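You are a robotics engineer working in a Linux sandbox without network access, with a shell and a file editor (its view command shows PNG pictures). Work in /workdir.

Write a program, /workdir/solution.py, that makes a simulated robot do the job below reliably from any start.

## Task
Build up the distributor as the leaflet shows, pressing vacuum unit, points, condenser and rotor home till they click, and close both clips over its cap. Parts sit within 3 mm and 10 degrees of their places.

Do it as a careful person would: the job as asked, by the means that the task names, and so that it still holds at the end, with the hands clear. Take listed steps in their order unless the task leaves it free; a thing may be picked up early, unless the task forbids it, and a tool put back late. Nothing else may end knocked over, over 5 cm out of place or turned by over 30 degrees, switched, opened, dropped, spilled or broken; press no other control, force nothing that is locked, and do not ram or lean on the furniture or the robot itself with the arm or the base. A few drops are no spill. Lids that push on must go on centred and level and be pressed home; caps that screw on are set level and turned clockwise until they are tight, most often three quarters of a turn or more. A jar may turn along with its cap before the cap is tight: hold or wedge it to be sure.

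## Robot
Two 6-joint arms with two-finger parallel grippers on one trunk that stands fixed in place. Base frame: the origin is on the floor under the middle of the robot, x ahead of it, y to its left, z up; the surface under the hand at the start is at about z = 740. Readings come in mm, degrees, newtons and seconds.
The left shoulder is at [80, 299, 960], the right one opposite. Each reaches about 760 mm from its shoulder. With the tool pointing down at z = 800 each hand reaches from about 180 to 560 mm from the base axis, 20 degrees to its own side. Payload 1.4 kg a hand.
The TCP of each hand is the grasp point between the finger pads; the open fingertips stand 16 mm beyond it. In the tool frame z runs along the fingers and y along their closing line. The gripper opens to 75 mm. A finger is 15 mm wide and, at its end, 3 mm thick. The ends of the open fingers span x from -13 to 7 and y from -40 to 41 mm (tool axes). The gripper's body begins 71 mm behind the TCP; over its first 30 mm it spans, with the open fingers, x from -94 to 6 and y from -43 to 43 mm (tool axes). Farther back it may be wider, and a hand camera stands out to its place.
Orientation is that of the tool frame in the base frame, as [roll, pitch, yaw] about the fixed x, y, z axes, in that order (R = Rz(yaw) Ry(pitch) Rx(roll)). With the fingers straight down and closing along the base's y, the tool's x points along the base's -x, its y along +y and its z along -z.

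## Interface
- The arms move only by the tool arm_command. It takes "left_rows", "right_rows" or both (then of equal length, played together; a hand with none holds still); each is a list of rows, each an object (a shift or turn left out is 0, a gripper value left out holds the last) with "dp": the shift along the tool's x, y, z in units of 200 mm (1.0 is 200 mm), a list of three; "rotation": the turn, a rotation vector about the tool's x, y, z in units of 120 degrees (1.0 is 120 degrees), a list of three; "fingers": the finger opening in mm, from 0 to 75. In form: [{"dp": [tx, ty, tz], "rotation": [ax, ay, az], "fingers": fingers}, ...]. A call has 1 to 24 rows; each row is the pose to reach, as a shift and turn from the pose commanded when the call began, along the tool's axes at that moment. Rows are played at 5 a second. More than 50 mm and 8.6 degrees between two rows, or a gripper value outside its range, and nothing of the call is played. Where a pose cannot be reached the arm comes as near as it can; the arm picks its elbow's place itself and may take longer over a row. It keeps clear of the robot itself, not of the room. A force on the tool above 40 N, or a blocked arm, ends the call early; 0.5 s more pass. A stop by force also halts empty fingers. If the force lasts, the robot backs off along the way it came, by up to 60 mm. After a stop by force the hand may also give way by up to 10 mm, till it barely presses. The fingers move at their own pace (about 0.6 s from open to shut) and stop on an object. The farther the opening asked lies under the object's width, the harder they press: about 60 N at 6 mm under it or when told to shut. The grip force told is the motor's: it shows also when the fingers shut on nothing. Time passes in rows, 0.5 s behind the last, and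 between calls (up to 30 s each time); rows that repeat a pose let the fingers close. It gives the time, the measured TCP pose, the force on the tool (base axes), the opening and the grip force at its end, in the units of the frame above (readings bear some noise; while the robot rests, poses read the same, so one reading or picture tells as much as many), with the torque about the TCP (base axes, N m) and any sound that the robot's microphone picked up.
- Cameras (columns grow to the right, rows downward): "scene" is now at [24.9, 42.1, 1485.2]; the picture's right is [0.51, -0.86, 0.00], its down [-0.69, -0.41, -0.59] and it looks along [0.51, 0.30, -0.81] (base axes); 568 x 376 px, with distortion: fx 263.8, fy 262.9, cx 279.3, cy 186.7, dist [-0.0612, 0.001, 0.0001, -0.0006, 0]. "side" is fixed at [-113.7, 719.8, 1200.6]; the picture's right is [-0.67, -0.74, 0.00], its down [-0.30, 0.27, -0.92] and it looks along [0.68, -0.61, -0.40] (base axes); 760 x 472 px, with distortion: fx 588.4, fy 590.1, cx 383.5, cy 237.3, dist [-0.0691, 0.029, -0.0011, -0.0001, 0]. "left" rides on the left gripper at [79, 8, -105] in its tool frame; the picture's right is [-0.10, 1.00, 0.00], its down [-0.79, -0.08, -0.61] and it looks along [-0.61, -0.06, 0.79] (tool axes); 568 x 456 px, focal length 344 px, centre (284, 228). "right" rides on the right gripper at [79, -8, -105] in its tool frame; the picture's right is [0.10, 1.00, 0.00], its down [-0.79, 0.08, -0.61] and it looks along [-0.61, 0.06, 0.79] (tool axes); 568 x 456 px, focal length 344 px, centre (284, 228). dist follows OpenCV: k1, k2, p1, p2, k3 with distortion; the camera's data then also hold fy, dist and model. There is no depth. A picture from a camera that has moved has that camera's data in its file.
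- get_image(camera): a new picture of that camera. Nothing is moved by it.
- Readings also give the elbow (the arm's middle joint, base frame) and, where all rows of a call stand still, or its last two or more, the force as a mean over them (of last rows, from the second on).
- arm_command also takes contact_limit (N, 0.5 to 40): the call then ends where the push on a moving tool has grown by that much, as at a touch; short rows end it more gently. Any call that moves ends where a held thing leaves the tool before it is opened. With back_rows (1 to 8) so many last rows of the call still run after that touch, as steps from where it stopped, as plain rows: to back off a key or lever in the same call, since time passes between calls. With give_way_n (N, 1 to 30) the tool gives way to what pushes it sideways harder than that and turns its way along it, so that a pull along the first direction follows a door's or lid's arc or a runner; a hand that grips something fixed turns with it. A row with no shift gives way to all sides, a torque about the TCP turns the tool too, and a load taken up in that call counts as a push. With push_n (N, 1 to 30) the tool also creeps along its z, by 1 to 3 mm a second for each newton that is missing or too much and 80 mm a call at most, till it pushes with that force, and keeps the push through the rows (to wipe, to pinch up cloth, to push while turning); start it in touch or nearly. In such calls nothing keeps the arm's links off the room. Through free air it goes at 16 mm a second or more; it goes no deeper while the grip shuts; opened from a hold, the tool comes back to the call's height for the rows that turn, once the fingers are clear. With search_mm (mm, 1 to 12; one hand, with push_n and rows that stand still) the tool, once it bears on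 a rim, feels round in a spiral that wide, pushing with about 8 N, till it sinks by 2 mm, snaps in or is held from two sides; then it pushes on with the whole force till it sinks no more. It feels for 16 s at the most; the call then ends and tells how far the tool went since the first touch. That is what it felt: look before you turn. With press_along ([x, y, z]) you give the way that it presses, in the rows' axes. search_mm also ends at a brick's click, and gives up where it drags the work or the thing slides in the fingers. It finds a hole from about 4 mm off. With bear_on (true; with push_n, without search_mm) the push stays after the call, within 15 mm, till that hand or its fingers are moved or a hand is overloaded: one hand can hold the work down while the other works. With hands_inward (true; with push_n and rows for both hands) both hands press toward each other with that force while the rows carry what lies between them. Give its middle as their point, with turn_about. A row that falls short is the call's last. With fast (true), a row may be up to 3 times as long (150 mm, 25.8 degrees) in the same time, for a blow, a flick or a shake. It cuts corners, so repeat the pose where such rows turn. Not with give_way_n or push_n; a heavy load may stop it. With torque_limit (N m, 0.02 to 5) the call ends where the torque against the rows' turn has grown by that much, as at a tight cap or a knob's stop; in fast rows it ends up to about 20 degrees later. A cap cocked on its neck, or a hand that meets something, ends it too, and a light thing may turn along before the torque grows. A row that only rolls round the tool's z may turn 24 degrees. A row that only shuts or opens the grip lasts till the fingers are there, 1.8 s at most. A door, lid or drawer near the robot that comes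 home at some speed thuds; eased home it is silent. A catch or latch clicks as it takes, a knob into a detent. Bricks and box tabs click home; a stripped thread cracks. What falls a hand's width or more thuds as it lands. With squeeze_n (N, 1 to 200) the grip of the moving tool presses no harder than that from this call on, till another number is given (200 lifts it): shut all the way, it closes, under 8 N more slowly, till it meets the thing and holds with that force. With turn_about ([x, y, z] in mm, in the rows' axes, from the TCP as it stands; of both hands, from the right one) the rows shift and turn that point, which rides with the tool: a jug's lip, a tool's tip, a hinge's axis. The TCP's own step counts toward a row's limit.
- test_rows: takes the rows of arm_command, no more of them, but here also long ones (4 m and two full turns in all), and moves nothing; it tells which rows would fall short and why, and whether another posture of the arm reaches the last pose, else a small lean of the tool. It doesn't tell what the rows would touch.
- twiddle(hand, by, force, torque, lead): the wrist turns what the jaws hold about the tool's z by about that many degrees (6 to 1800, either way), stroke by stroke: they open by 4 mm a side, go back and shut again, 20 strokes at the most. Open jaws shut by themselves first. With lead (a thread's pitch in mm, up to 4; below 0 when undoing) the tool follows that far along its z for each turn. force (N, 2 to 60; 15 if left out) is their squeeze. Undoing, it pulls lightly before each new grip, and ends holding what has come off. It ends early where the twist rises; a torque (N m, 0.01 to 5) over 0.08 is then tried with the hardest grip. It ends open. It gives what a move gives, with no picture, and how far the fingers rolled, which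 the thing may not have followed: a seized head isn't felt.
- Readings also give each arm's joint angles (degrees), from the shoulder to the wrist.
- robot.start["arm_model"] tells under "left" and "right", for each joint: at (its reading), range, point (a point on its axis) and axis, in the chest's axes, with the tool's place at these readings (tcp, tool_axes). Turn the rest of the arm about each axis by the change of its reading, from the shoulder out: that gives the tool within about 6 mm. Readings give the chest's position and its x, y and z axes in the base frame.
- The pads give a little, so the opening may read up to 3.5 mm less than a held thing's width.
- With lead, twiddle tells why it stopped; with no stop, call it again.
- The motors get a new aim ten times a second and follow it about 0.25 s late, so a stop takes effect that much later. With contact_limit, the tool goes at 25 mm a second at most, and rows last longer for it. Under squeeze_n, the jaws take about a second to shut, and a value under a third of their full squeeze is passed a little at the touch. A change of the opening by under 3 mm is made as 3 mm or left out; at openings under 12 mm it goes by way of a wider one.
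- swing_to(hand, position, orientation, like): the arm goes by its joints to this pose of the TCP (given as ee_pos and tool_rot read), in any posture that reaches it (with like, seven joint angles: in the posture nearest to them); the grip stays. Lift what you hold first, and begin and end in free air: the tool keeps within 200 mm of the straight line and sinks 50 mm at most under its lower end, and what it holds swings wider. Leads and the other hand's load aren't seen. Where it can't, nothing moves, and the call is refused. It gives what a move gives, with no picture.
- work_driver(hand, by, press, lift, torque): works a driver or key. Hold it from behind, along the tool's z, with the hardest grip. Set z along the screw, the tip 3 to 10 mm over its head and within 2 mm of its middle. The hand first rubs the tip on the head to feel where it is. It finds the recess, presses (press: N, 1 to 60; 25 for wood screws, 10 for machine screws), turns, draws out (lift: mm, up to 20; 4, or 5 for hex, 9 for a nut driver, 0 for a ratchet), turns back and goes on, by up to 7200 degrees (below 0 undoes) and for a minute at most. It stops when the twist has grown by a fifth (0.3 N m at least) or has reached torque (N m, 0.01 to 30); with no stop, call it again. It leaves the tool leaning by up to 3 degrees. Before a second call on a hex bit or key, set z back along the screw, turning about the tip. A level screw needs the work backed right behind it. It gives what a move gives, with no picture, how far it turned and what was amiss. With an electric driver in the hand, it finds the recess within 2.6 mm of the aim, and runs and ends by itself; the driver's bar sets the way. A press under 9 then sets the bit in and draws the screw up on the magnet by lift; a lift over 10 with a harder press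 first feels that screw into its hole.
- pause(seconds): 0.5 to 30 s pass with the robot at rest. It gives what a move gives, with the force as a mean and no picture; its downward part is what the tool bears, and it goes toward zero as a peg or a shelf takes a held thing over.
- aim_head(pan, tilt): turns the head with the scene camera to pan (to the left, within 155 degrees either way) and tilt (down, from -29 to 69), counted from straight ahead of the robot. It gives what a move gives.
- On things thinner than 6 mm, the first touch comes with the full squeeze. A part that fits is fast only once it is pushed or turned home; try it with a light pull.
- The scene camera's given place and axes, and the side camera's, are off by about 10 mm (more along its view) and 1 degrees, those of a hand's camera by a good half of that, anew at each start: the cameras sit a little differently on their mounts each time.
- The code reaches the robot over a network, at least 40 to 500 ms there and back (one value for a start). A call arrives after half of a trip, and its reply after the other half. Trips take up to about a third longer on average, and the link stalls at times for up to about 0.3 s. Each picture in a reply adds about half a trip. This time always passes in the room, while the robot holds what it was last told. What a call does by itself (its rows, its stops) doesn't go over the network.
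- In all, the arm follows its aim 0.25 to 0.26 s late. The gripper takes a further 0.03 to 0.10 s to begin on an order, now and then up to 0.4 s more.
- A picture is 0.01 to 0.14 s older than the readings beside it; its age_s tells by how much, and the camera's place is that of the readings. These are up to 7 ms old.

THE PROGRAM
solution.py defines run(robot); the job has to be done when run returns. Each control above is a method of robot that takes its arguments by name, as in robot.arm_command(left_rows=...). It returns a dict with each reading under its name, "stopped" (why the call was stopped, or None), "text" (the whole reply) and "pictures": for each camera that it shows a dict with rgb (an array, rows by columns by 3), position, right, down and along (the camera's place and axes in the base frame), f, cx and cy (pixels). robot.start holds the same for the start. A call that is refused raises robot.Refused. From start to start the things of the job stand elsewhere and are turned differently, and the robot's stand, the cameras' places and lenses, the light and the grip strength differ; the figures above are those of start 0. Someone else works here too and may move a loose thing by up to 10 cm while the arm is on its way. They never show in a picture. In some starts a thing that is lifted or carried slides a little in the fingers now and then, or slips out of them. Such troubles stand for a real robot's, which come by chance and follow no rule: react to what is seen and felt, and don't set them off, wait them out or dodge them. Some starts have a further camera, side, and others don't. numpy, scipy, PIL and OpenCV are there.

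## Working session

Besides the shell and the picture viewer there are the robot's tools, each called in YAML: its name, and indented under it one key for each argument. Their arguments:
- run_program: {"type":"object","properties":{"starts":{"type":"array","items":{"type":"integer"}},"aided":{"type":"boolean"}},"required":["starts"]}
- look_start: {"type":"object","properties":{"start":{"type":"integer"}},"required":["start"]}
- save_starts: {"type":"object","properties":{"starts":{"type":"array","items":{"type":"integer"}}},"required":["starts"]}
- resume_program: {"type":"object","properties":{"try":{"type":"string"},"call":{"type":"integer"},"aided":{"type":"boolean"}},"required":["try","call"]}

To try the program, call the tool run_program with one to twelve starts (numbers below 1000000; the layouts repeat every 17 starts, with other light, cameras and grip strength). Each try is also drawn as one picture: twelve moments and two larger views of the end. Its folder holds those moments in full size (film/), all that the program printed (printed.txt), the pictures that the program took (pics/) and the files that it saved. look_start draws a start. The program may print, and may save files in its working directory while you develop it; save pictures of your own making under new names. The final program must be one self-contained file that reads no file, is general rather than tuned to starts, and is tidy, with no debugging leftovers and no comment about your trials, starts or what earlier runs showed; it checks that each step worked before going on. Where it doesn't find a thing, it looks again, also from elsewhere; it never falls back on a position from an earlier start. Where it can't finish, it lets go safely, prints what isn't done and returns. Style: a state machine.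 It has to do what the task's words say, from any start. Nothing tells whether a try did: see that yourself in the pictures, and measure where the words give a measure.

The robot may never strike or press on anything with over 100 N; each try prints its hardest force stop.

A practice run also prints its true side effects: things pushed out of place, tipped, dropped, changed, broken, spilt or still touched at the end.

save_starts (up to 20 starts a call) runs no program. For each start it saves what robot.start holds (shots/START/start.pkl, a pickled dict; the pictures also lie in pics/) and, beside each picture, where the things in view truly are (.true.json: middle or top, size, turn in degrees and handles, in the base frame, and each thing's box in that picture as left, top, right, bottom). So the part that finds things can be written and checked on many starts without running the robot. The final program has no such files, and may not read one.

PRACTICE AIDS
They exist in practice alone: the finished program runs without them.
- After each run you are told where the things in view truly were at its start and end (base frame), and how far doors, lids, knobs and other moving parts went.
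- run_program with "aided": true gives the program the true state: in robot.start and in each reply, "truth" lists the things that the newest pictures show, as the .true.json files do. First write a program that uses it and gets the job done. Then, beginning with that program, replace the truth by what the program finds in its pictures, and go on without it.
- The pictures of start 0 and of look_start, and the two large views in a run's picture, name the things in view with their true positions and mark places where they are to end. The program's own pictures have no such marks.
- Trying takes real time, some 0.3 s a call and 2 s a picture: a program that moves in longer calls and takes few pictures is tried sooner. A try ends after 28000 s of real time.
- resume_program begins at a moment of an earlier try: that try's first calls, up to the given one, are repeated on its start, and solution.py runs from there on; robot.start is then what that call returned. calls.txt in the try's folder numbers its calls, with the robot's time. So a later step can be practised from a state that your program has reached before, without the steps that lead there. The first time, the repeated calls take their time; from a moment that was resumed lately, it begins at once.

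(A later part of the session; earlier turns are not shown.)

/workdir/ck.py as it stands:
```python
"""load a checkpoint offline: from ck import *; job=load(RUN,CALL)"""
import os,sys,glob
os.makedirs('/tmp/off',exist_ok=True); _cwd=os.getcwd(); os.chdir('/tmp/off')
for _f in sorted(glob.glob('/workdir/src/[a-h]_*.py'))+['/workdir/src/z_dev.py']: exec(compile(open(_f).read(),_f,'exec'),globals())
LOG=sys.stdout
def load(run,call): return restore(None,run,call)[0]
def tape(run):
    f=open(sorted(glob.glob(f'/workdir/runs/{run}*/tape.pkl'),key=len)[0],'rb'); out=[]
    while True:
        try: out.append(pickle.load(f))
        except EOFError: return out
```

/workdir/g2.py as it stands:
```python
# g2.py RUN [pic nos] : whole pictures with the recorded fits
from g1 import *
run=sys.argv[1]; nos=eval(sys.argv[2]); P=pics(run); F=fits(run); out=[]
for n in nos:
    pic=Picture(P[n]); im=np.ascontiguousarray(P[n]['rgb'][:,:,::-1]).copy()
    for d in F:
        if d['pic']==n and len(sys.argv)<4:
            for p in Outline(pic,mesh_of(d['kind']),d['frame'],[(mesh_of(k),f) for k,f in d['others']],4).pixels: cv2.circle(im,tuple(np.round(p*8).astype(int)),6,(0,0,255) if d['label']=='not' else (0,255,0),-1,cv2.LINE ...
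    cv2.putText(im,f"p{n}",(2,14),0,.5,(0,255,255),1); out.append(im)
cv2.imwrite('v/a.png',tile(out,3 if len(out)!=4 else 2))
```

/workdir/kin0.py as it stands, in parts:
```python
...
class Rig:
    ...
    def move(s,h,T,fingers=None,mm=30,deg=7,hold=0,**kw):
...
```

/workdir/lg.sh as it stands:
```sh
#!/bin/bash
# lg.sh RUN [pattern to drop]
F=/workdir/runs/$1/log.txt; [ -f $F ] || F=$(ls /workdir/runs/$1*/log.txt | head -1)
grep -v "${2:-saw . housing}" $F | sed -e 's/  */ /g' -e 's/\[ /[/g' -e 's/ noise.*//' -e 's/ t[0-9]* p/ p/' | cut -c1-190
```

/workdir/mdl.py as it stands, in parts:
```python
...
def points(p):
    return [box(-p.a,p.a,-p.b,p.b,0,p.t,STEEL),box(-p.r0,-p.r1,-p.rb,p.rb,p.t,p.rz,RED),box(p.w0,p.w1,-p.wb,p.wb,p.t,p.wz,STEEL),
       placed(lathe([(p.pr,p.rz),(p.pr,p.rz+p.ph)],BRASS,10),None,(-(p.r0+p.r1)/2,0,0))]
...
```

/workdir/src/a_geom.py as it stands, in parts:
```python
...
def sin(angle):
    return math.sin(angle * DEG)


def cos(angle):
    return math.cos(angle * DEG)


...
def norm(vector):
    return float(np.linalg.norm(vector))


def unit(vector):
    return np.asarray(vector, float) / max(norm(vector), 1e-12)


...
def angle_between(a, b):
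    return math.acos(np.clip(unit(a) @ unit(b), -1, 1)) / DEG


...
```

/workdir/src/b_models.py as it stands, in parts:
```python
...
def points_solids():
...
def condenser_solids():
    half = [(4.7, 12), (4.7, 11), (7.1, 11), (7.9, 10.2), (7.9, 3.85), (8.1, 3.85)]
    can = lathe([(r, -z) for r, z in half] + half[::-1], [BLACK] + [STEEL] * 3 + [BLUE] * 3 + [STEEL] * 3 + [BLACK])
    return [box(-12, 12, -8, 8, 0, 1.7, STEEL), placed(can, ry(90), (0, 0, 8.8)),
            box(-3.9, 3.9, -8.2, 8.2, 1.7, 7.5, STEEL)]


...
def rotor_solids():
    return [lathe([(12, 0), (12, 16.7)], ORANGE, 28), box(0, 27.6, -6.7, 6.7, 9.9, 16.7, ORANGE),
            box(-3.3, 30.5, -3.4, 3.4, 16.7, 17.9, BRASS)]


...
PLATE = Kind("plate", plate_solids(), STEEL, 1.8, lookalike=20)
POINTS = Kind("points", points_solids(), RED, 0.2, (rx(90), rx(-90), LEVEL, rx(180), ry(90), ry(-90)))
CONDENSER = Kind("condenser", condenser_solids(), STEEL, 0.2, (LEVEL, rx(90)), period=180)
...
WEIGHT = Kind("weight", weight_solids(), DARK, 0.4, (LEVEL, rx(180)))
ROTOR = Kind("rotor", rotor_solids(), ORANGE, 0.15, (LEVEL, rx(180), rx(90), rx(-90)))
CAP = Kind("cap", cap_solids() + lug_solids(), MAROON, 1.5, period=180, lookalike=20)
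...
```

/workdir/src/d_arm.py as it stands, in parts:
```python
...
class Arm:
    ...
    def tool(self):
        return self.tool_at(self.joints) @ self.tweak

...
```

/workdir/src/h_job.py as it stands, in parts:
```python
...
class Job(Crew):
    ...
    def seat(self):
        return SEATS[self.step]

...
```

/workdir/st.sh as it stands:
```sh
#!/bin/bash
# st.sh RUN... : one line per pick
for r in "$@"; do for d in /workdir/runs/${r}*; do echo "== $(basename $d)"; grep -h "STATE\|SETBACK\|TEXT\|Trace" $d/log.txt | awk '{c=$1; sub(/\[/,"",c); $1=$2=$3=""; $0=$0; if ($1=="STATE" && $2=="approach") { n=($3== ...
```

```bash
cd /workdir; f(){ ./lg.sh $1 'saw . housing' | awk -v a=$2 -v b=$3 '{c=substr($1,2)+0; if (c>=a && c<=b) print}' | cut -c1-175; }; f 040_start11 386 404; ./st.sh 042_start18; ./lg.sh 042_start18 'glide\|saw' | awk -v a=395 -v b=470 '{c=substr($1,2)+0; if (c>=a && c<=b) print}' | cut -c1-175
```

```text
[386 p85] glide [0.8 -0.7 1.1] lag [-0.6 0.6 0.6 -0.4 0.3 -0.4]
[387 p85] glide [-1. 3.2 -0.5] lag [-0.1 0.5 0.6 -0.4 0.2 -0.5]
[388 p85] glide [-0.2 2.5 0.8] lag [-0.7 -0.9 1.2 -0.8 -0.1 -0.2]
[389 p85] glide [1.6 0.7 2.3] lag [-0.6 -0.9 1.4 -0.8 0.4 0.2]
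[391 p85] glide [0.9 0.6 -0.5] lag [-0.5 -1.3 0.8 -0.4 0.3 -0.2]
[393 p86] held cap 0.16 0.65 0.56 vs prior [3.61 -1.22 9.63 4.64 13.5 12.65] open 16.9
[393 p86] SETBACK grip the cap is not seen in the fingers
[393 p86] STATE recover 
[394 p86] STATE convey 
[394 p86] STATE set_down cap right tilt 20/20 w17.2 cost 1.0 final False firm True shoved False from [546.13 -104.42 789.85] to [351.78 -6.15 739.97]
[396 p87] held cap 0.18 0.39 0.52 vs prior [5.82 0.01 5.45 2.01 16.58 -0.86] open 16.9
[397 p87] glide [2.4 2.6 10.3] lag [-0.5 1. 2.1 -2.1 0.6 -0.1]
[398 p87] glide [2.9 3. 15. ] lag [-0.4 2. 2.5 -2.7 0.8 0.1]
[400 p87] glide [1.5 0.4 -1.1] lag [-0.3 -1.1 0.1 0.2 0.5 0. ]
[400 p87] STATE choose 
[400 p87] STATE orient 
[402 p88] saw r cap 0.52 0.72 1.00 at [354.63 -4.48 789.95] miss [-0.15 -0.1 1.44 -0.11 0.18 0. ]
[402 p88] STATE choose 
[402 p88] STATE approach cap left tilt 0/0 w17.2 cost 0.5 final True firm True shoved False from [354.63 -4.48 789.95] to [521.33 224.18 817.99]
== 042_start18
start 
28 points l 36/-30:set_down 
47 vacuum l 21/24:insert press STOP * 
80 plate l 40/40:set_down STOP THUD <95:  the left arm was stopped: stopped in row 7 (left hand): the held thing left the tool; the commanded pose is now the measured one> seek 
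100 plate l 40/40:set_down STOP THUD <113:  the left arm was stopped: stopped in row 6 (left hand): the held thing left the tool; the commanded pose is now the measured one> seek 
118 plate l 30/30:insert bed_in 
151 points l 0/0:insert press * 
183 condenser l 9/9:insert press * 
214 shaft l 45/-20:insert bed_in 
248 shaft l 9/10:insert bed_in 
275 weight l 20/20:insert bed_in 
305 weight r -21/-21:<318:  the fingers did not close on the weight as they should> 
320 weight r 48/48:
323 weight l 18/18:set_down 
347 weight l 20/20:insert bed_in 
379 rotor l 20/20:insert press * orient 
471 cap r 0/0:STOP <484:  the right arm was stopped: stopped in row 6 (right hand): the held thing left the tool; the commanded pose is now the measured one> seek orient 
493 cap r 0/0:set_down orient 
516 cap l 10/10:insert bed_in close_clip * close_clip * finish 
[395 p89] held rotor 0.58 0.70 0.98 vs prior [-0.32 0.04 0.58 -0.14 -0.09 -0.59] open 23.2
[395 p89] SIGHT miss [1.54 -0.12 33.75] rot [0.4 -0.2 0.6] F [-2.9 0. -0.4] truth [([515.0, 167.0, 899.0], -91.0, 1)]
[397 p90] held rotor 0.56 0.71 0.99 vs prior [0.02 0.07 0.18 0.24 -0.01 -0.54] open 23.2
[397 p90] SIGHT miss [1.38 0.08 21.01] rot [0.8 -0.4 -0.2] F [1.6 -1. -0.7] truth [([515.0, 168.0, 886.0], -91.0, 1)]
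[397 p90] STATE insert 
[404 p90] wiggle [1.7 -0.4 11.2] -> [0.6 1.6 10.9] F [0.2 1. 3.7]
[405 p91] held rotor 0.57 0.73 0.99 vs prior [0.44 0.11 -0.34 0.42 0.14 -0.37] open 23.2
[405 p91] SIGHT miss [0.37 0.45 11.53] rot [0.8 -0.3 -0.2] F [0.2 1. 3.7] truth [([514.0, 168.0, 877.0], -91.0, 1)]
[406 p91] push 0 miss [0.9 0.7 2.9] F [-1.5 0.2 -1. ] clicks 3
[414 p91] wiggle [1.4 -0.4 11.6] -> [0.9 0.3 11.6] F [0.8 -0.2 3.3]
[415 p92] held rotor 0.56 0.75 0.99 vs prior [0.36 0.07 -0.33 0.25 0.42 -0.16] open 23.2
[415 p92] SIGHT miss [0.64 0.79 11.79] rot [0.2 -0.3 0.1] F [0.8 -0.2 3.3] truth [([515.0, 169.0, 877.0], -91.0, 1)]
[416 p92] push 0 miss [1.6 1.4 3.2] F [-3.4 1.2 -0.4] clicks 3
[423 p92] wiggle [1.6 0.3 12.2] -> [1.4 -0. 12.1] F [2. -1.4 5.9]
[424 p93] held rotor 0.55 0.75 0.99 vs prior [0.35 0.11 -0.37 0.32 0.5 -0.26] open 23.2
[424 p93] SIGHT miss [1.41 0.22 12.09] rot [1. -0.1 -0.1] F [2. -1.4 5.9] truth [([516.0, 169.0, 877.0], -91.0, 2)]
[425 p93] push 0 miss [2.7 0.2 2.8] F [2.4 -0.5 0.8] clicks 3
[431 p93] wiggle [1.9 -0.8 11.6] -> [1.7 -0.1 11.9] F [2.8 -1.3 4.3]
[432 p94] held rotor 0.57 0.73 1.00 vs prior [0.42 0.03 -0.5 0.26 0.8 0.14] open 23.2
[432 p94] SIGHT miss [1.64 -0.47 11.99] rot [0.7 -0.3 -0.5] F [2.8 -1.3 4.3] truth [([516.0, 168.0, 877.0], -91.0, 2)]
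[433 p94] push 0 miss [-0.2 1.3 0.5] F [-1.9 0.3 -0.3] clicks 3
[438 p94] wiggle [-0.2 -0.4 11.5] -> [-0.6 -0.1 11.7] F [0.5 -0.1 3.6]
[439 p95] held rotor 0.55 0.74 0.99 vs prior [0.41 0.06 -0.49 0.34 0.72 0. ] open 23.2
[439 p95] SIGHT miss [-0.62 0.03 11.81] rot [0.8 0.1 0. ] F [0.5 -0.1 3.6] truth [([514.0, 169.0, 877.0], -90.0, 2)]
[440 p95] push 0 miss [1.8 0.2 3.9] F [2. -0.7 0.2] clicks 3
[448 p95] wiggle [1.7 1. 12.1] -> [1.2 0.7 12. ] F [1.9 -1.1 4.9]
[449 p96] held rotor 0.55 0.73 0.99 vs prior [0.53 0.05 -0.75 0.39 1.24 0.37] open 23.2
[449 p96] SIGHT miss [1.06 0.79 12.2 ] rot [0.2 -0.5 -0.2] F [1.9 -1.1 4.9] truth [([516.0, 170.0, 877.0], -90.0, 1)]
[450 p96] push 0 miss [-0.1 1.4 0.6] F [-1.5 1.6 0. ] clicks 3
[458 p96] wiggle [-0.2 -1.8 10.4] -> [-1. -2.9 3.7] F [0.4 -0.1 1. ]
[459 p97] held rotor 0.57 0.71 0.99 vs prior [0.55 0.09 -0.79 0.87 1.03 0.07] open 23.2
[459 p97] SIGHT miss [-0.86 -3.45 3.39] rot [0.4 -0.5 0.3] F [0.4 -0.1 1. ] truth [([513.0, 166.0, 868.0], -90.0, 1)]
[460 p97] STATE press 
[461 p97] wiggle [0.1 -2.3 3.4] -> [-0.2 -3.1 3.1] F [1.9 -2.1 4.5]
[462 p97] push 8 miss [-0.9 -3.9 2.5] F [1.3 -2.1 6.3] clicks 3
[463 p97] TEXT None snap [] []
[463 p97] push 14 miss [-0.9 -3.3 1.2] F [-2.8 0.6 3.7] clicks 4
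[463 p97] STATE release 
[464 p97] push 0 miss [-0.7 -3.6 0.4] F [-3.4 1.1 -1.3] clicks 4
[467 p97] STATE check 
[467 p97] STATE choose 
[467 p97] STATE orient 
```

```bash
cd /workdir; ./lg.sh 042_start18 'glide' | awk -v a=374 -v b=406 '{c=substr($1,2)+0; if (c>=a && c<=b || c==459) print}' | cut -c1-175; python3 g2.py 042_start18 "[89,90,91,97]"
```

```text
[374 p84] STATE bed_in 
[374 p84] STATE release 
[375 p84] push 0 miss [0.1 -0.9 2.3] F [-3.3 1.7 -0.5] clicks 3
[378 p84] STATE check 
[379 p85] saw l housing 0.60 0.75 0.13 at [519.13 177.45 781.99] miss [0.04 -0.11 -0. -0.03 0.06 0. ]
[379 p85] saw l plate 0.59 0.30 0.29 at [514.94 177.09 822.8 ] miss [-0.03 0.11 -0.03 0.06 0.04 -0.04]
[379 p85] saw l shaft 0.58 0.79 0.59 at [519.23 177.76 821.14] miss [0.27 -0.5 -0.22 -0.11 -0.03 0.05]
[379 p85] saw l weight 0.63 0.88 0.98 at [530.4 163.41 850.31] miss [0.71 0.38 0.04 0.09 0.03 0.3 ]
[379 p85] STATE choose 
[379 p85] STATE approach rotor left tilt 20/20 w24 cost 0.9 final True firm True shoved False from [377.07 137.8 748.95] to [519.41 177.73 858.44]
[382 p86] saw l housing 0.58 0.70 0.47 at [519.13 177.45 781.99] miss [-0.13 -0.95 -0.37 -0.08 0.09 -0.11]
[382 p86] saw l rotor 0.61 0.55 1.00 at [377.05 138.01 748.99] miss [0.01 0. 0.3 0.02 -0.04 -0. ]
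[382 p86] STATE grip 
[384 p87] saw l rotor 0.60 0.43 1.00 at [376.98 137.82 749.04] miss [0.46 0.9 0.38 0.02 -0.06 -0.15]
[393 p88] held rotor 0.57 0.54 0.99 vs prior [-0. 0. -0. 0. 0. 0.] open 23.2
[393 p88] STATE convey 
[393 p88] STATE line_up rotor left tilt 21/21 w24 cost 0.8 final True firm True shoved False from [376.98 137.82 749.04] to [519.4 177.74 858.44]
[395 p89] held rotor 0.58 0.70 0.98 vs prior [-0.32 0.04 0.58 -0.14 -0.09 -0.59] open 23.2
[395 p89] saw l housing 0.60 0.83 0.14 at [519.13 177.46 781.99] miss [-0.09 0.49 -0.05 0.06 0.06 -0.01]
[395 p89] saw l plate 0.57 0.02 0.31 at [514.93 177.11 822.81] miss [0.07 0.07 0.05 0.04 0. 0.03]
[395 p89] saw l shaft 0.59 0.77 0.58 at [519.23 177.74 821.1 ] miss [0.18 -0.15 -0.48 -0.1 -0.02 0.03]
[395 p89] SIGHT miss [1.54 -0.12 33.75] rot [0.4 -0.2 0.6] F [-2.9 0. -0.4] truth [([515.0, 167.0, 899.0], -91.0, 1)]
[397 p90] held rotor 0.56 0.71 0.99 vs prior [0.02 0.07 0.18 0.24 -0.01 -0.54] open 23.2
[397 p90] saw l housing 0.61 0.67 0.19 at [519.13 177.46 781.99] miss [-0.07 0.12 0.24 0.05 0.06 -0. ]
[397 p90] saw l plate 0.60 0.17 0.33 at [514.94 177.11 822.81] miss [0.13 0.03 0.06 0.04 0. -0.01]
[397 p90] saw l shaft 0.56 0.73 0.56 at [519.25 177.72 821.07] miss [0.21 -0.14 -0.34 -0.06 -0.06 0.05]
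[397 p90] SIGHT miss [1.38 0.08 21.01] rot [0.8 -0.4 -0.2] F [1.6 -1. -0.7] truth [([515.0, 168.0, 886.0], -91.0, 1)]
[397 p90] STATE insert 
[404 p90] wiggle [1.7 -0.4 11.2] -> [0.6 1.6 10.9] F [0.2 1. 3.7]
[405 p91] held rotor 0.57 0.73 0.99 vs prior [0.44 0.11 -0.34 0.42 0.14 -0.37] open 23.2
[405 p91] saw l housing 0.60 0.64 0.25 at [519.13 177.46 781.99] miss [-0.24 0.75 -0.13 0.04 0.15 0.08]
[405 p91] saw l plate 0.59 -0.04 0.34 at [514.95 177.12 822.82] miss [0.28 0.28 0.1 0.06 -0.01 -0.01]
[405 p91] saw l shaft 0.57 0.79 0.51 at [519.29 177.72 821.05] miss [0.4 0.01 -0.32 -0.03 -0.1 0.09]
[405 p91] SIGHT miss [0.37 0.45 11.53] rot [0.8 -0.3 -0.2] F [0.2 1. 3.7] truth [([514.0, 168.0, 877.0], -91.0, 1)]
[406 p91] push 0 miss [0.9 0.7 2.9] F [-1.5 0.2 -1. ] clicks 3
[459 p97] held rotor 0.57 0.71 0.99 vs prior [0.55 0.09 -0.79 0.87 1.03 0.07] open 23.2
[459 p97] saw l housing 0.59 0.69 0.31 at [519.13 177.46 782. ] miss [-0.21 0.23 0.17 0.06 0.13 0.02]
[459 p97] saw l plate 0.60 0.15 0.35 at [514.95 177.14 822.84] miss [0.17 0.09 0.02 0.03 -0.01 -0.01]
[459 p97] saw l shaft 0.57 0.71 0.44 at [519.51 177.66 820.94] miss [0.27 -0.43 -0.26 -0.04 -0.07 0.05]
[459 p97] SIGHT miss [-0.86 -3.45 3.39] rot [0.4 -0.5 0.3] F [0.4 -0.1 1. ] truth [([513.0, 166.0, 868.0], -90.0, 1)]
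```

View /workdir/v/a.png

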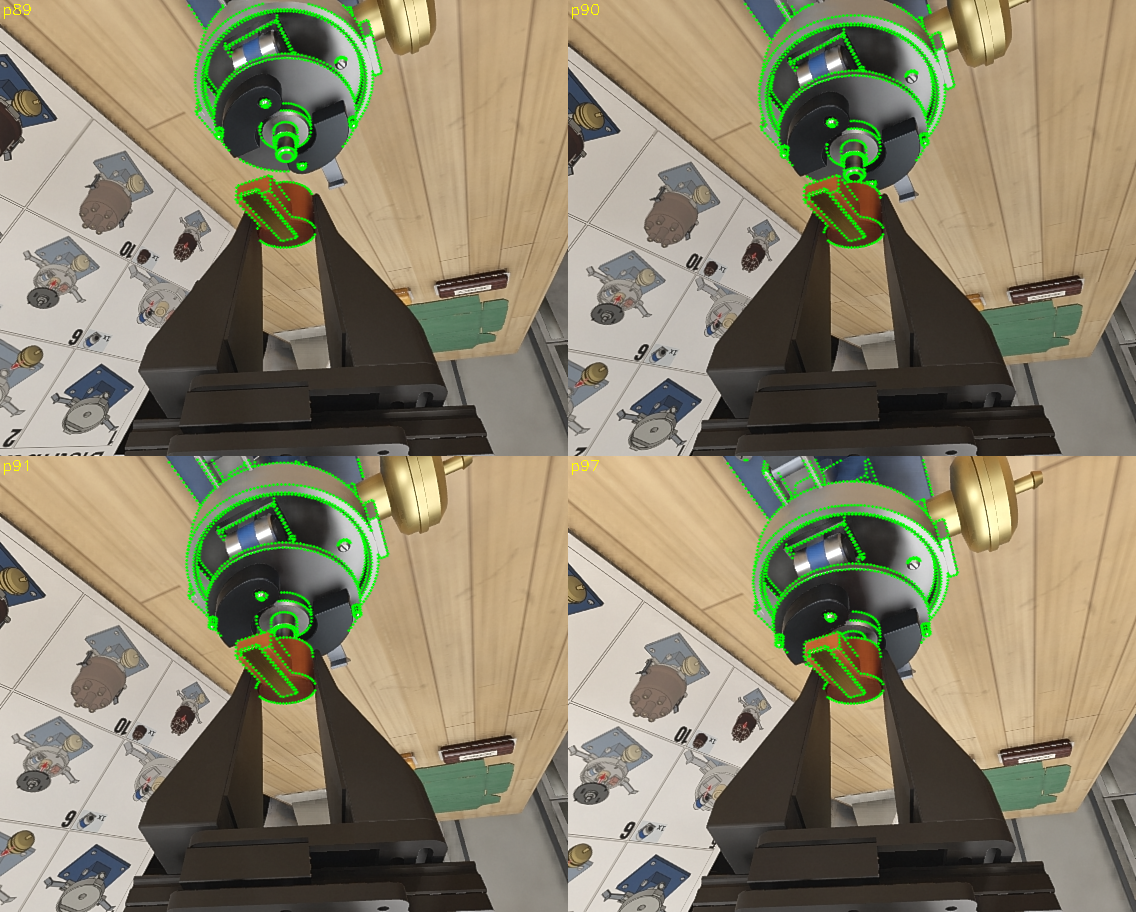

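```bash
cd /workdir; cat > t52.py <<'E'
from ck import *
out=collections.defaultdict(list)
for d in sorted(glob.glob('/workdir/runs/'+(sys.argv[1] if len(sys.argv)>1 else '04[0-9]')+'_start*')):
    L=open(d+'/log.txt').read().split('\n'); n=0
    for l in L:
        if 'STATE insert' in l: n=0
        if 'SIGHT' in l: n+=1
        if 'STATE press' in l or 'STATE bed_in' in l:
            c=int(l[1:].split()[0]); job=load(os.path.basename(d),c); a=job.move.arm
            if a.load is None: continue
            F=a.tool@a.load.frame; m=(F-job.goal)[:3,3]; ray=unit(F[:3,3]-(a.tool@a.mount)[:3,3]); w=job.way
            r=unit(ray-w*(ray@w)); s=np.cross(w,r)
            out[job.step,job.seat.kind.name].append((m@r,m@s,-m@w,n,os.path.basename(d)))
for k,v in sorted(out.items()):
    A=np.array([x[:4] for x in v]); print(k,len(v),'along',A[:,0].mean().round(2),A[:,0].std().round(2),'side',A[:,1].mean().round(2),A[:,1].std().round(2),'tries',np.bincount(A[:,3].astype(int))[1:],np.sort(A[:,0]).round(1))
E
python3 t52.py
```

```text
(0, 'vacuum unit') 20 along 0.48 0.45 side 0.52 0.76 tries [20] [0.  0.1 0.1 0.1 0.1 0.2 0.2 0.3 0.3 0.3 0.3 0.4 0.5 0.5 0.6 0.9 1.  1.1 1.2 1.7]
(1, 'plate') 20 along -0.11 0.62 side -0.15 0.53 tries [19  1] [-1.6 -0.8 -0.8 -0.7 -0.5 -0.5 -0.4 -0.4 -0.3 -0.2  0.   0.1  0.1  0.3  0.3  0.4  0.4  0.4  0.8  1.1]
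(2, 'points') 19 along -0.02 0.73 side 0.24 0.52 tries [17  2] [-1.7 -1.2 -0.9 -0.7 -0.7 -0.4 -0.3 -0.2  0.1  0.2  0.2  0.3  0.3  0.3  0.5  0.8  0.8  0.8  1.2]
(3, 'condenser') 19 along -0.23 0.59 side -0.03 0.63 tries [18  1] [-1.6 -1.1 -1.  -0.6 -0.5 -0.5 -0.4 -0.4 -0.3 -0.2 -0.2 -0.1 -0.   0.2  0.2  0.3  0.5  0.5  0.9]
(4, 'shaft') 19 along -0.22 0.78 side -0.02 0.65 tries [18  1] [-2.5 -1.2 -0.9 -0.8 -0.7 -0.7 -0.6 -0.5 -0.1  0.1  0.2  0.2  0.3  0.3  0.4  0.4  0.5  0.6  0.9]
(5, 'shaft') 17 along 0.14 0.71 side -0.35 0.61 tries [17] [-1.2 -0.8 -0.6 -0.3 -0.2 -0.1 -0.1 -0.1 -0.   0.1  0.1  0.2  0.7  0.8  1.2  1.3  1.4]
(6, 'weight') 19 along -0.57 0.92 side -0.48 0.55 tries [16  3] [-2.4 -2.1 -2.  -1.5 -1.4 -0.7 -0.7 -0.6 -0.6 -0.3 -0.2 -0.2 -0.1 -0.1 -0.1 -0.   0.   0.9  1.1]
(7, 'weight') 18 along -0.15 0.76 side 0.19 0.4 tries [17  0  1] [-1.7 -1.4 -0.8 -0.7 -0.3 -0.3 -0.3 -0.2 -0.2 -0.1 -0.1 -0.1 -0.1  0.3  0.3  0.4  0.7  1.9]
(8, 'rotor') 17 along -0.42 0.73 side -0.14 0.68 tries [13  3  0  0  0  0  1] [-2.1 -1.5 -1.3 -1.  -0.7 -0.6 -0.5 -0.4 -0.3 -0.3 -0.2 -0.  -0.   0.   0.1  0.8  0.9]
(9, 'cap') 17 along -0.16 0.64 side 0.12 0.48 tries [17] [-1.6 -1.1 -0.7 -0.6 -0.4 -0.4 -0.4 -0.3 -0.2 -0.2 -0.1  0.2  0.2  0.3  0.6  0.9  1. ]
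```

```bash
cd /workdir; cat src/c_fit.py
```

```text
# ----------------------------------------------------------------------------------------------
# Fitting meshes to pictures
# ----------------------------------------------------------------------------------------------


# Colours against the bench's wood, as logarithms: red over green, blue over green, brightness.
# Each row has a material, its share of that material, the mean and the spread.
SHADES = [
    (BENCH, 0.66, -0.00, 0.02, -0.04, 0.028, 0.039, 0.121),
    (BENCH, 0.34, 0.04, -0.03, -0.34, 0.028, 0.039, 0.229),
    (ALLOY, 0.78, -0.12, 0.20, 0.01, 0.028, 0.039, 0.269),
    (ALLOY, 0.22, -0.01, 0.04, -0.33, 0.028, 0.046, 0.156),
    (BLUE, 0.58, -0.25, 0.42, -0.51, 0.032, 0.039, 0.285),
    (BLUE, 0.42, -0.25, 0.40, -0.70, 0.163, 0.182, 0.460),
    (STEEL, 0.52, -0.11, 0.21, -0.02, 0.028, 0.039, 0.317),
    (STEEL, 0.29, 0.04, -0.04, -0.45, 0.028, 0.039, 0.194),
    (STEEL, 0.19, -0.03, 0.09, -0.32, 0.028, 0.048, 0.304),
    (STEEL, 0.15, 0.00, 0.08, -1.30, 0.060, 0.080, 0.400),
    (DARK, 0.58, -0.16, 0.26, -0.64, 0.030, 0.039, 0.316),
    (DARK, 0.42, -0.01, 0.06, -1.11, 0.054, 0.088, 0.398),
    (BRASS, 0.43, 0.13, -0.37, -0.55, 0.042, 0.058, 0.160),
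    (BRASS, 0.35, 0.04, -0.21, -0.30, 0.043, 0.069, 0.167),
    (BRASS, 0.23, -0.05, -0.05, 0.12, 0.028, 0.077, 0.176),
    (RED, 1.00, 0.54, 0.04, -0.50, 0.190, 0.066, 0.313),
    (ORANGE, 0.60, 0.23, -0.14, -0.23, 0.113, 0.124, 0.198),
    (ORANGE, 0.40, 0.49, -0.32, -0.84, 0.047, 0.068, 0.153),
    (MAROON, 0.69, 0.26, -0.00, -1.07, 0.055, 0.078, 0.208),
    (MAROON, 0.31, 0.09, 0.13, -0.66, 0.083, 0.063, 0.311),
    (BLACK, 0.53, -0.14, 0.25, -1.37, 0.050, 0.053, 0.549),
    (BLACK, 0.47, 0.02, 0.03, -0.86, 0.044, 0.080, 0.481),
    (BEECH, 0.67, 0.08, -0.15, -0.41, 0.040, 0.082, 0.199),
    (BEECH, 0.33, 0.07, -0.16, -0.09, 0.043, 0.085, 0.183),
    (PAPER, 1.00, -0.15, 0.30, 0.24, 0.030, 0.039, 0.121),
]
SHADE_LOW, SHADE_STEP, SHADE_COUNT = np.array([-0.8, -0.9, -2.8]), np.array([0.03, 0.035, 0.1]), (64, 64, 36)


def evidence_table():
    """For each colour and material: from -1 where the colour speaks against it to 1 where for it."""
    colours = SHADE_LOW + SHADE_STEP * np.indices(SHADE_COUNT).reshape(3, -1).T
    density = np.full((len(colours), PAPER + 1), 0.01)
    for material, share, *numbers in SHADES:
        mean, spread = np.reshape(numbers, (2, 3))
        density[:, material] += share / spread.prod() / (1 + np.sum(((colours - mean) / spread) ** 2, axis=1) / 8) ** 5.5
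    odds = density / np.maximum(density[:, :1], density.max(axis=1, keepdims=True) / 12)
    odds[:, BENCH] = density[:, BENCH] / density[:, 1:].max(axis=1)
    return np.clip(np.log(odds) / 2, -1, 1).astype(np.float32)


EVIDENCE = evidence_table()


class Picture:
    """A hand camera's picture with its gradients and colours."""

    def __init__(self, data):
        rgb = np.asarray(data["rgb"], np.uint8)
        self.focal, self.centre = float(data["f"]), np.array([data["cx"], data["cy"]], float) - 0.5
        self.size = np.array(rgb.shape[1::-1])
        axes = np.array([data["right"], data["down"], data["along"]]).T
        self.frame = pose(Rotation.from_matrix(axes).as_matrix(), data["position"])
        self.rgb = cv2.GaussianBlur(rgb.astype(np.float32), (0, 0), 0.6)
        self.dx = cv2.Scharr(self.rgb, cv2.CV_32F, 1, 0, scale=1 / 32)
        self.dy = cv2.Scharr(self.rgb, cv2.CV_32F, 0, 1, scale=1 / 32)
        self.shades = np.clip(np.rint((self.colours() - SHADE_LOW) / SHADE_STEP), 0, np.array(SHADE_COUNT) - 1)
        self.shades = np.ravel_multi_index(self.shades.astype(int).transpose(2, 0, 1), SHADE_COUNT).astype(np.int32)

    def colours(self):
        some = self.rgb[::4, ::4].reshape(-1, 3) + 1
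        red, blue = some[:, 0] / some[:, 1], some[:, 2] / some[:, 1]
        wood = some[(red > 1.05) & (red < 1.45) & (blue > 0.5) & (blue < 0.88) & (some[:, 1] > 60)]
        usual = np.array([180, 150, 105])
        logs = np.log(self.rgb * (usual / np.median(np.vstack([wood, usual]), axis=0)) + 8) - np.log(usual + 8)
        return logs @ np.array([[1, 0, 1 / 3], [-1, -1, 1 / 3], [0, 1, 1 / 3]])

    def evidence(self, pixels, materials):
        """How much the colours at the pixels speak for the materials."""
        x, y = np.moveaxis(np.clip(np.rint(pixels), 0, self.size - 1).astype(int), -1, 0)
        return EVIDENCE[self.shades[y, x], materials]

    def project(self, points):
        """Pixels of points in the camera's axes."""
        return points[..., :2] / np.maximum(points[..., 2:], 1.0) * self.focal + self.centre

    def rays(self, pixels):
        flat = (np.asarray(pixels, float) - self.centre) / self.focal
        return np.concatenate([flat, np.ones_like(flat[..., :1])], axis=-1)

    def holds(self, pixels, border=3):
        return np.all((pixels >= border) & (pixels <= self.size - 1 - border), axis=-1)

    def edge_strength(self, pixels, normals):
        """How clearly an edge runs through the pixels (n x m x 2) across the normals (n x 2)."""
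        dx, dy = sample(self.dx, pixels), sample(self.dy, pixels)
        nx, ny = normals[:, 0, None, None], normals[:, 1, None, None]
        across = np.sqrt(np.mean((dx * nx + dy * ny) ** 2, axis=2))
        along = np.sqrt(np.mean((dx * ny - dy * nx) ** 2, axis=2))
        level = sample(self.rgb, pixels).mean(axis=2)
        return np.maximum(across - along, 0) / (0.035 * level + 2.5)


def sample(image, pixels):
    pixels = np.asarray(pixels, np.float32)
    return cv2.remap(image, pixels[..., 0], pixels[..., 1], cv2.INTER_LINEAR, borderMode=cv2.BORDER_REPLICATE)


class Scenery:
    """The triangles that face a camera, ready to be hit by its rays."""

    def __init__(self, picture, bodies):
        corners, normals, owner, material = [], [], [], []
        for index, (mesh, frame) in enumerate(bodies):
            triangles = carry(frame, mesh.points)[mesh.faces]
            turned = mesh.normals @ frame[:3, :3].T
            keep = (np.sum(turned * triangles[:, 0], axis=1) < -1e-3) & (triangles[:, :, 2].min(axis=1) > 5)
            corners.append(triangles[keep])
            normals.append(turned[keep])
            material.append(mesh.material[keep])
            owner.append(np.full(keep.sum(), index))
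        corners, normals = np.vstack(corners), np.vstack(normals)
        self.picture = picture
        self.normals = np.vstack([normals, np.zeros(3)])
        self.owner, self.material = np.concatenate(owner + [[-1]]), np.concatenate(material + [[-1]])
        pixels = picture.project(corners)
        self.low, self.high = pixels.min(axis=1), pixels.max(axis=1)
        self.walls = np.cross(np.roll(corners, -1, axis=1), corners)
        self.nearness = normals / np.sum(normals * corners[:, 0], axis=1, keepdims=True)

    def hit(self, pixels):
        """The nearest triangle at each pixel (-1 for none), its depth, and whether the first body is there."""
        face, depth, first = np.full(len(pixels), -1), np.full(len(pixels), 1e5), np.zeros(len(pixels), bool)
        rays = self.picture.rays(pixels)
        tiles = np.floor(pixels / 48).astype(int) @ [1, 1000]
        for tile in np.unique(tiles):
            these = np.nonzero(tiles == tile)[0]
            near = np.nonzero(np.all((self.high >= pixels[these].min(axis=0))
                                     & (self.low <= pixels[these].max(axis=0)), axis=1))[0]
            if len(near):
                ray = rays[these]
                inside = (ray @ self.walls[near, 0].T >= 0) & (ray @ self.walls[near, 1].T >= 0)
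                nearness = (ray @ self.nearness[near].T) * (inside & (ray @ self.walls[near, 2].T >= 0))
                best = nearness.max(axis=1)
                face[these] = np.where(best > 0, near[nearness.argmax(axis=1)], -1)
                depth[these] = 1 / np.maximum(best, 1e-5)
                first[these] = np.any(nearness[:, self.owner[near] == 0] > 0, axis=1)
        return face, depth, first


class Outline:
    """Points on the edges of a mesh that a picture ought to show."""

    def __init__(self, picture, mesh, frame, others=(), spacing=3.0):
        points = carry(frame, mesh.points)
        facing = np.sum(mesh.normals @ frame[:3, :3].T * points[mesh.faces[:, 0]], axis=1) < 0
        fronts = facing[mesh.edge_faces].sum(axis=1)
        edges = mesh.edges[(fronts == 1) | (mesh.sharp & (fronts == 2))]
        edges = edges[points[edges, 2].min(axis=1) > 20]
        span = picture.project(points[edges[:, 1]]) - picture.project(points[edges[:, 0]])
        length = np.linalg.norm(span, axis=1) + 1e-9
        count = np.clip(np.ceil(length / spacing), 1, 200).astype(int)
        which = np.repeat(np.arange(len(edges)), count)
        share = ((np.arange(len(which)) - (np.cumsum(count) - count)[which] + 0.5) / count[which])[:, None]
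        local = mesh.points[edges[which, 0]] * (1 - share) + mesh.points[edges[which, 1]] * share
        seen = carry(frame, local)
        pixels = picture.project(seen)
        normals = (span[:, ::-1] * [1, -1] / length[:, None])[which]
        scenery = Scenery(picture, [(mesh, frame), *others])
        face, depth, _ = scenery.hit(np.vstack([pixels, pixels + 0.4 * normals, pixels - 0.4 * normals]))
        (_, one, two), (middle, first, second) = face.reshape(3, -1), depth.reshape(3, -1)
        differ = ((scenery.material[one] != scenery.material[two]) | (np.abs(first - second) > 4)
                  | (np.sum(scenery.normals[one] * scenery.normals[two], axis=1) < cos(25)))
        own = (scenery.owner[one] == 0) | (scenery.owner[two] == 0)
        keep = differ & own & (middle > seen[:, 2] - 0.3) & picture.holds(pixels)
        self.local, self.pixels, self.normals = local[keep], pixels[keep], normals[keep]
        self.length = (length / count)[which][keep]
        self.sides = np.stack([scenery.material[one], scenery.material[two]], 1)[keep]


def pixel_slopes(picture, frame, local, normals):
    """How far edge points move across their edges for each of the six numbers of a step."""
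    seen = carry(frame, local)
    across = np.column_stack([normals, -np.sum(normals * seen[:, :2], axis=1) / seen[:, 2]])
    across = (across * picture.focal / seen[:, 2:]) @ frame[:3, :3]
    return np.hstack([across, np.cross(local, across) * DEG])


def edge_peaks(picture, outline, reach):
    """The places and clearness of the edges that lie across each outline point."""
    offsets = np.arange(-reach - 0.5, reach + 0.75, 0.5)
    strength = picture.edge_strength(outline.pixels[:, None] + offsets[None, :, None] * outline.normals[:, None],
                                     outline.normals)
    strength = cv2.GaussianBlur(strength, (3, 1), 0)
    before, here, after = strength[:, :-2], strength[:, 1:-1], strength[:, 2:]
    peak = (here > before) & (here >= after)
    places = offsets[1:-1] + 0.25 * (after - before) / np.maximum(2 * here - before - after, 1e-6) * peak
    return places, peak * here ** 2 / (here ** 2 + 0.6)


def match_edges(places, clearness, moved, width):
    """Each point's distance to its likeliest edge and the trust in that edge."""
    odds = clearness * np.exp(-0.5 * ((places - moved[:, None]) / width) ** 2)
    total = odds.sum(axis=1) + 1e-9
    return (odds * places).sum(axis=1) / total - moved, total / (total + 0.35)


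class Painting:
    """The materials that a picture ought to show on a mesh, and the bench close round it."""

    def __init__(self, picture, mesh, frame, others=(), count=500):
        corners = picture.project(carry(frame, mesh.points))
        low, high = corners.min(axis=0), corners.max(axis=0)
        pace = max(math.sqrt(np.prod(high - low) / count), 1.0)
        grid = np.stack(np.meshgrid(*[np.arange(a - 2 * pace, b + 2 * pace, pace)
                                      for a, b in zip(low, high)]), axis=-1)
        pixels = grid.reshape(-1, 2)
        scenery = Scenery(picture, [(mesh, frame), *others])
        face, _, whole = scenery.hit(pixels)
        own, inside = scenery.owner[face] == 0, picture.holds(pixels, 0)
        near = cv2.dilate(own.reshape(grid.shape[:2]).astype(np.uint8), np.ones((5, 5), np.uint8)).ravel() > 0
        keep = inside & (own | (near & (face < 0)))
        self.pixels, self.own = pixels[keep], own[keep]
        self.materials = np.where(own, scenery.material[face], BENCH)[keep]
        self.shown = self.own.sum() / max(whole.sum(), 1)

    def agreement(self, picture, offsets=np.zeros((1, 2))):
        """How well the picture's colours agree, at most 1, with the painting moved by each offset."""
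        weights = np.where(self.own, 0.65 / max(self.own.sum(), 1), 0.35 / max((~self.own).sum(), 1))
        return picture.evidence(self.pixels + offsets[:, None], self.materials) @ weights / max(weights.sum(), 0.1)


class Fit:
    """A mesh laid on a picture, starting from a guess in the camera's axes and its covariance."""

    def __init__(self, picture, mesh, guess, doubt, others=()):
        self.picture, self.mesh, self.guess, self.doubt, self.others = picture, mesh, guess, doubt, others
        self.frame, self.grip, self.support, self.colour, self.shown = guess, np.zeros((6, 6)), 0.0, -1.0, 0.0

    @property
    def score(self):
        return self.support + 0.5 * self.colour

    @property
    def plausible(self):
        return self.support > 0.3 and self.score > 0.44 and self.shown > 0.08

    @property
    def convincing(self):
        return self.support > 0.36 and self.score > 0.68 and self.shown > 0.7

    def beats(self, other):
        """Whether this fit is clearly better than another and clearly elsewhere."""
        apart = np.linalg.norm(carry(self.frame - other.frame, self.mesh.points), axis=1).max()
        return (self.score > other.score + 0.04 and self.shown > 0.6 * other.shown
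                and (apart > 1.5 or not other.plausible))

    def slide(self):
        """Moves the mesh across the picture to where the colours agree best."""
        slopes = pixel_slopes(self.picture, self.frame, np.tile(self.mesh.middle, (2, 1)), np.eye(2))
        spread = slopes @ self.doubt @ slopes.T + 0.1 * np.eye(2)
        reach = np.minimum(3 * np.sqrt(np.diag(spread)), 70)
        painting = Painting(self.picture, self.mesh, self.frame, self.others)
        best = np.zeros(2)
        for span in (reach, reach / 6):
            offsets = best + np.stack(np.meshgrid(*np.linspace(-span, span, 15).T), axis=-1).reshape(-1, 2)
            agreement = painting.agreement(self.picture, offsets)
            index = np.argmax(agreement - 0.004 * np.sum(offsets @ np.linalg.inv(spread) * offsets, axis=1))
            best, self.colour, self.shown = offsets[index], float(agreement[index]), painting.shown
        self.frame = self.frame @ step_pose(self.doubt @ slopes.T @ np.linalg.solve(spread, best))
        return self

    def turned(self, angle):
        """A new fit that starts from this one, turned about the mesh's z."""
        turn = pose(rz(angle))
        back = adjoint(inv(turn))
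        fit = Fit(self.picture, self.mesh, self.guess @ turn, back @ self.doubt @ back.T, self.others)
        fit.frame = self.frame @ turn
        return fit

    def held_back(self):
        """The further step that the edges would have asked for without the guess."""
        pull = np.linalg.solve(self.doubt, step_between(self.guess, self.frame))
        return np.linalg.solve(self.grip + 1e-3 * np.eye(6), pull)

    def outline(self):
        return Outline(self.picture, self.mesh, self.frame, self.others)

    def settle(self, widths=(2.5, 1.6, 1.1, 0.8)):
        """Draws the mesh's edges onto those of the picture. The grip tells how firmly they hold it."""
        prior = np.linalg.inv(self.doubt)
        for width in widths:
            outline = self.outline()
            if len(outline.pixels) < 8:
                self.support = 0.0
                return self
            places, clearness = edge_peaks(self.picture, outline, max(3, 2.5 * width))
            slopes = pixel_slopes(self.picture, self.frame, outline.local, outline.normals)
            step, so_far = np.zeros(6), step_between(self.guess, self.frame)
            for _ in range(6):
                miss, trust = match_edges(places, clearness, slopes @ step, width)
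                weighted = slopes.T * (trust * outline.length / (10 * width ** 2))
                self.grip = weighted @ slopes
                step += np.linalg.solve(self.grip + prior, weighted @ miss - prior @ (step + so_far))
            self.frame = self.frame @ step_pose(step)
            self.support = float(trust @ outline.length / outline.length.sum())
        painting = Painting(self.picture, self.mesh, self.frame, self.others)
        self.colour, self.shown = float(painting.agreement(self.picture)[0]), painting.shown
        return self


class FingerFit(Fit):
    """The fingers laid on the picture of their own camera, by their dark silhouette."""

    def outline(self):
        outline = Outline(self.picture, self.mesh, self.frame, spacing=4)
        keep = (outline.sides.min(axis=1) < 0) & (outline.local[:, 2] > -46)
        vars(outline).update({name: values[keep] for name, values in vars(outline).items()})
        return outline

    def slide(self):
        outline = self.outline()
        outward = (np.where(outline.sides[:, :1] < 0, 2.5, -2.5) * outline.normals)[:, None]
        shifts = np.array(list(itertools.product(np.arange(-15, 15.1, 1.5), repeat=3)))
        pixels = self.picture.project(carry(self.frame, outline.local[:, None] + shifts))
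        light = np.log(self.picture.rgb.mean(axis=2) + 8)
        contrast = np.clip(sample(light, pixels + outward) - sample(light, pixels - outward), -0.3, 0.5)
        self.frame = self.frame @ shift(*shifts[contrast.mean(axis=0).argmax()])
        return self
```

```bash
cd /workdir; cat > t53.py <<'E'
from ck import *
from scipy.spatial import ConvexHull, Delaunay
def com_of(solids):
    pts=[]; allp=np.vstack([s[0] for s in solids]); lo,hi=allp.min(0),allp.max(0)
    P=np.random.default_rng(0).uniform(lo,hi,(200000,3)); ins=np.zeros(len(P),bool)
    for s in solids: ins|=Delaunay(s[0]+np.random.default_rng(1).normal(0,1e-4,s[0].shape)).find_simplex(P)>=0
    return P[ins].mean(0)
coms={POINTS:com_of(points_solids()),CONDENSER:com_of(condenser_solids()),ROTOR:com_of(rotor_solids()),WEIGHT:np.array([19.6*cos(40),19.6*sin(40),4.25]),PLATE:np.array([-1.5,0,3.6]),CAP:np.array([0,0,45.])}
rng=np.random.default_rng(0)
for kind,c in coms.items():
    P=kind.mesh.points[ConvexHull(kind.mesh.points).vertices]-c
    ups=rng.normal(size=(1500,3)); ups/=np.linalg.norm(ups,axis=1)[:,None]
    h=lambda U:-(U@P.T).min(-1)
    for step in np.geomspace(.08,.002,260):
        cand=ups[:,None]+step*rng.normal(size=(len(ups),12,3)); cand/=np.linalg.norm(cand,axis=2)[...,None]; cand[:,0]=ups
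        ups=cand[np.arange(len(ups)),h(cand).argmin(1)]
    cl=[]
    for u in ups:
        for k in cl:
            if angle_between(k[0],u)<7: k[1]+=1; break
        else: cl.append([u,1])
    print(kind.name,c.round(1))
    for u,n in sorted(cl,key=lambda k:-k[1])[:9]:
        if n>10: print('   ',u.round(2),f'{n/15:.0f}% h {h(u):.1f} nearest rest {min(angle_between(r[2,:3],u) for r in kind.rests):.0f}')
E
python3 t53.py
```

```text
points [-1.7  0.6  7.5]
    [ 0.   -1.   -0.01] 25% h 6.4 nearest rest 0
    [ 0.    1.   -0.01] 24% h 7.5 nearest rest 0
    [-0. -0.  1.] 20% h 7.5 nearest rest 0
    [-0.01  0.   -1.  ] 16% h 9.4 nearest rest 1
    [ 1.    0.   -0.01] 9% h 12.3 nearest rest 0
    [-1. -0.  0.] 6% h 15.7 nearest rest 0
condenser [ 0.  -0.   7.8]
    [ 0.   -1.   -0.08] 26% h 8.2 nearest rest 94
    [ 0.    0.99 -0.16] 24% h 8.1 nearest rest 9
    [-0.  0.  1.] 20% h 7.8 nearest rest 0
    [-1.  0. -0.] 10% h 12.0 nearest rest 90
    [ 1.  0. -0.] 9% h 12.0 nearest rest 90
    [ 0.   -0.16 -0.99] 4% h 9.0 nearest rest 99
    [-0.    0.16 -0.99] 3% h 9.0 nearest rest 81
    [-0.    0.45 -0.89] 2% h 8.9 nearest rest 63
    [-0.   -0.45 -0.89] 2% h 8.9 nearest rest 117
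rotor [ 3.5 -0.   9.4]
    [-0.  0. -1.] 28% h 8.5 nearest rest 0
    [-0. -0.  1.] 27% h 9.4 nearest rest 0
    [-0.2   0.98 -0.  ] 23% h 11.3 nearest rest 11
    [-0.2  -0.98 -0.  ] 22% h 11.3 nearest rest 11
weight [15.  12.6  4.2]
    [-0. -0. -1.] 35% h 4.3 nearest rest 0
    [-0. -0.  1.] 33% h 4.3 nearest rest 0
    [0.74 0.67 0.  ] 15% h 10.9 nearest rest 90
    [-0.72 -0.69  0.  ] 15% h 10.0 nearest rest 90
    [-0.81 -0.58 -0.  ] 2% h 10.0 nearest rest 90
plate [-1.5  0.   3.6]
    [ 0.  0. -1.] 54% h 14.4 nearest rest 180
    [ 0. -0.  1.] 46% h 3.6 nearest rest 0
cap [ 0.  0. 45.]
    [-0.  0.  1.] 18% h 45.0 nearest rest 0
    [-0.55 -0.83 -0.11] 4% h 45.9 nearest rest 96
    [ 0.55  0.83 -0.11] 4% h 45.9 nearest rest 96
    [ 0.06  0.98 -0.21] 3% h 47.2 nearest rest 102
    [-0.66  0.75 -0.11] 3% h 45.9 nearest rest 96
    [ 0.55 -0.83 -0.11] 3% h 45.9 nearest rest 96
    [ 0.66 -0.75 -0.11] 3% h 45.9 nearest rest 96
    [ 0.   -0.98 -0.2 ] 3% h 47.2 nearest rest 101
    [-0.55  0.83 -0.11] 3% h 45.9 nearest rest 96
```

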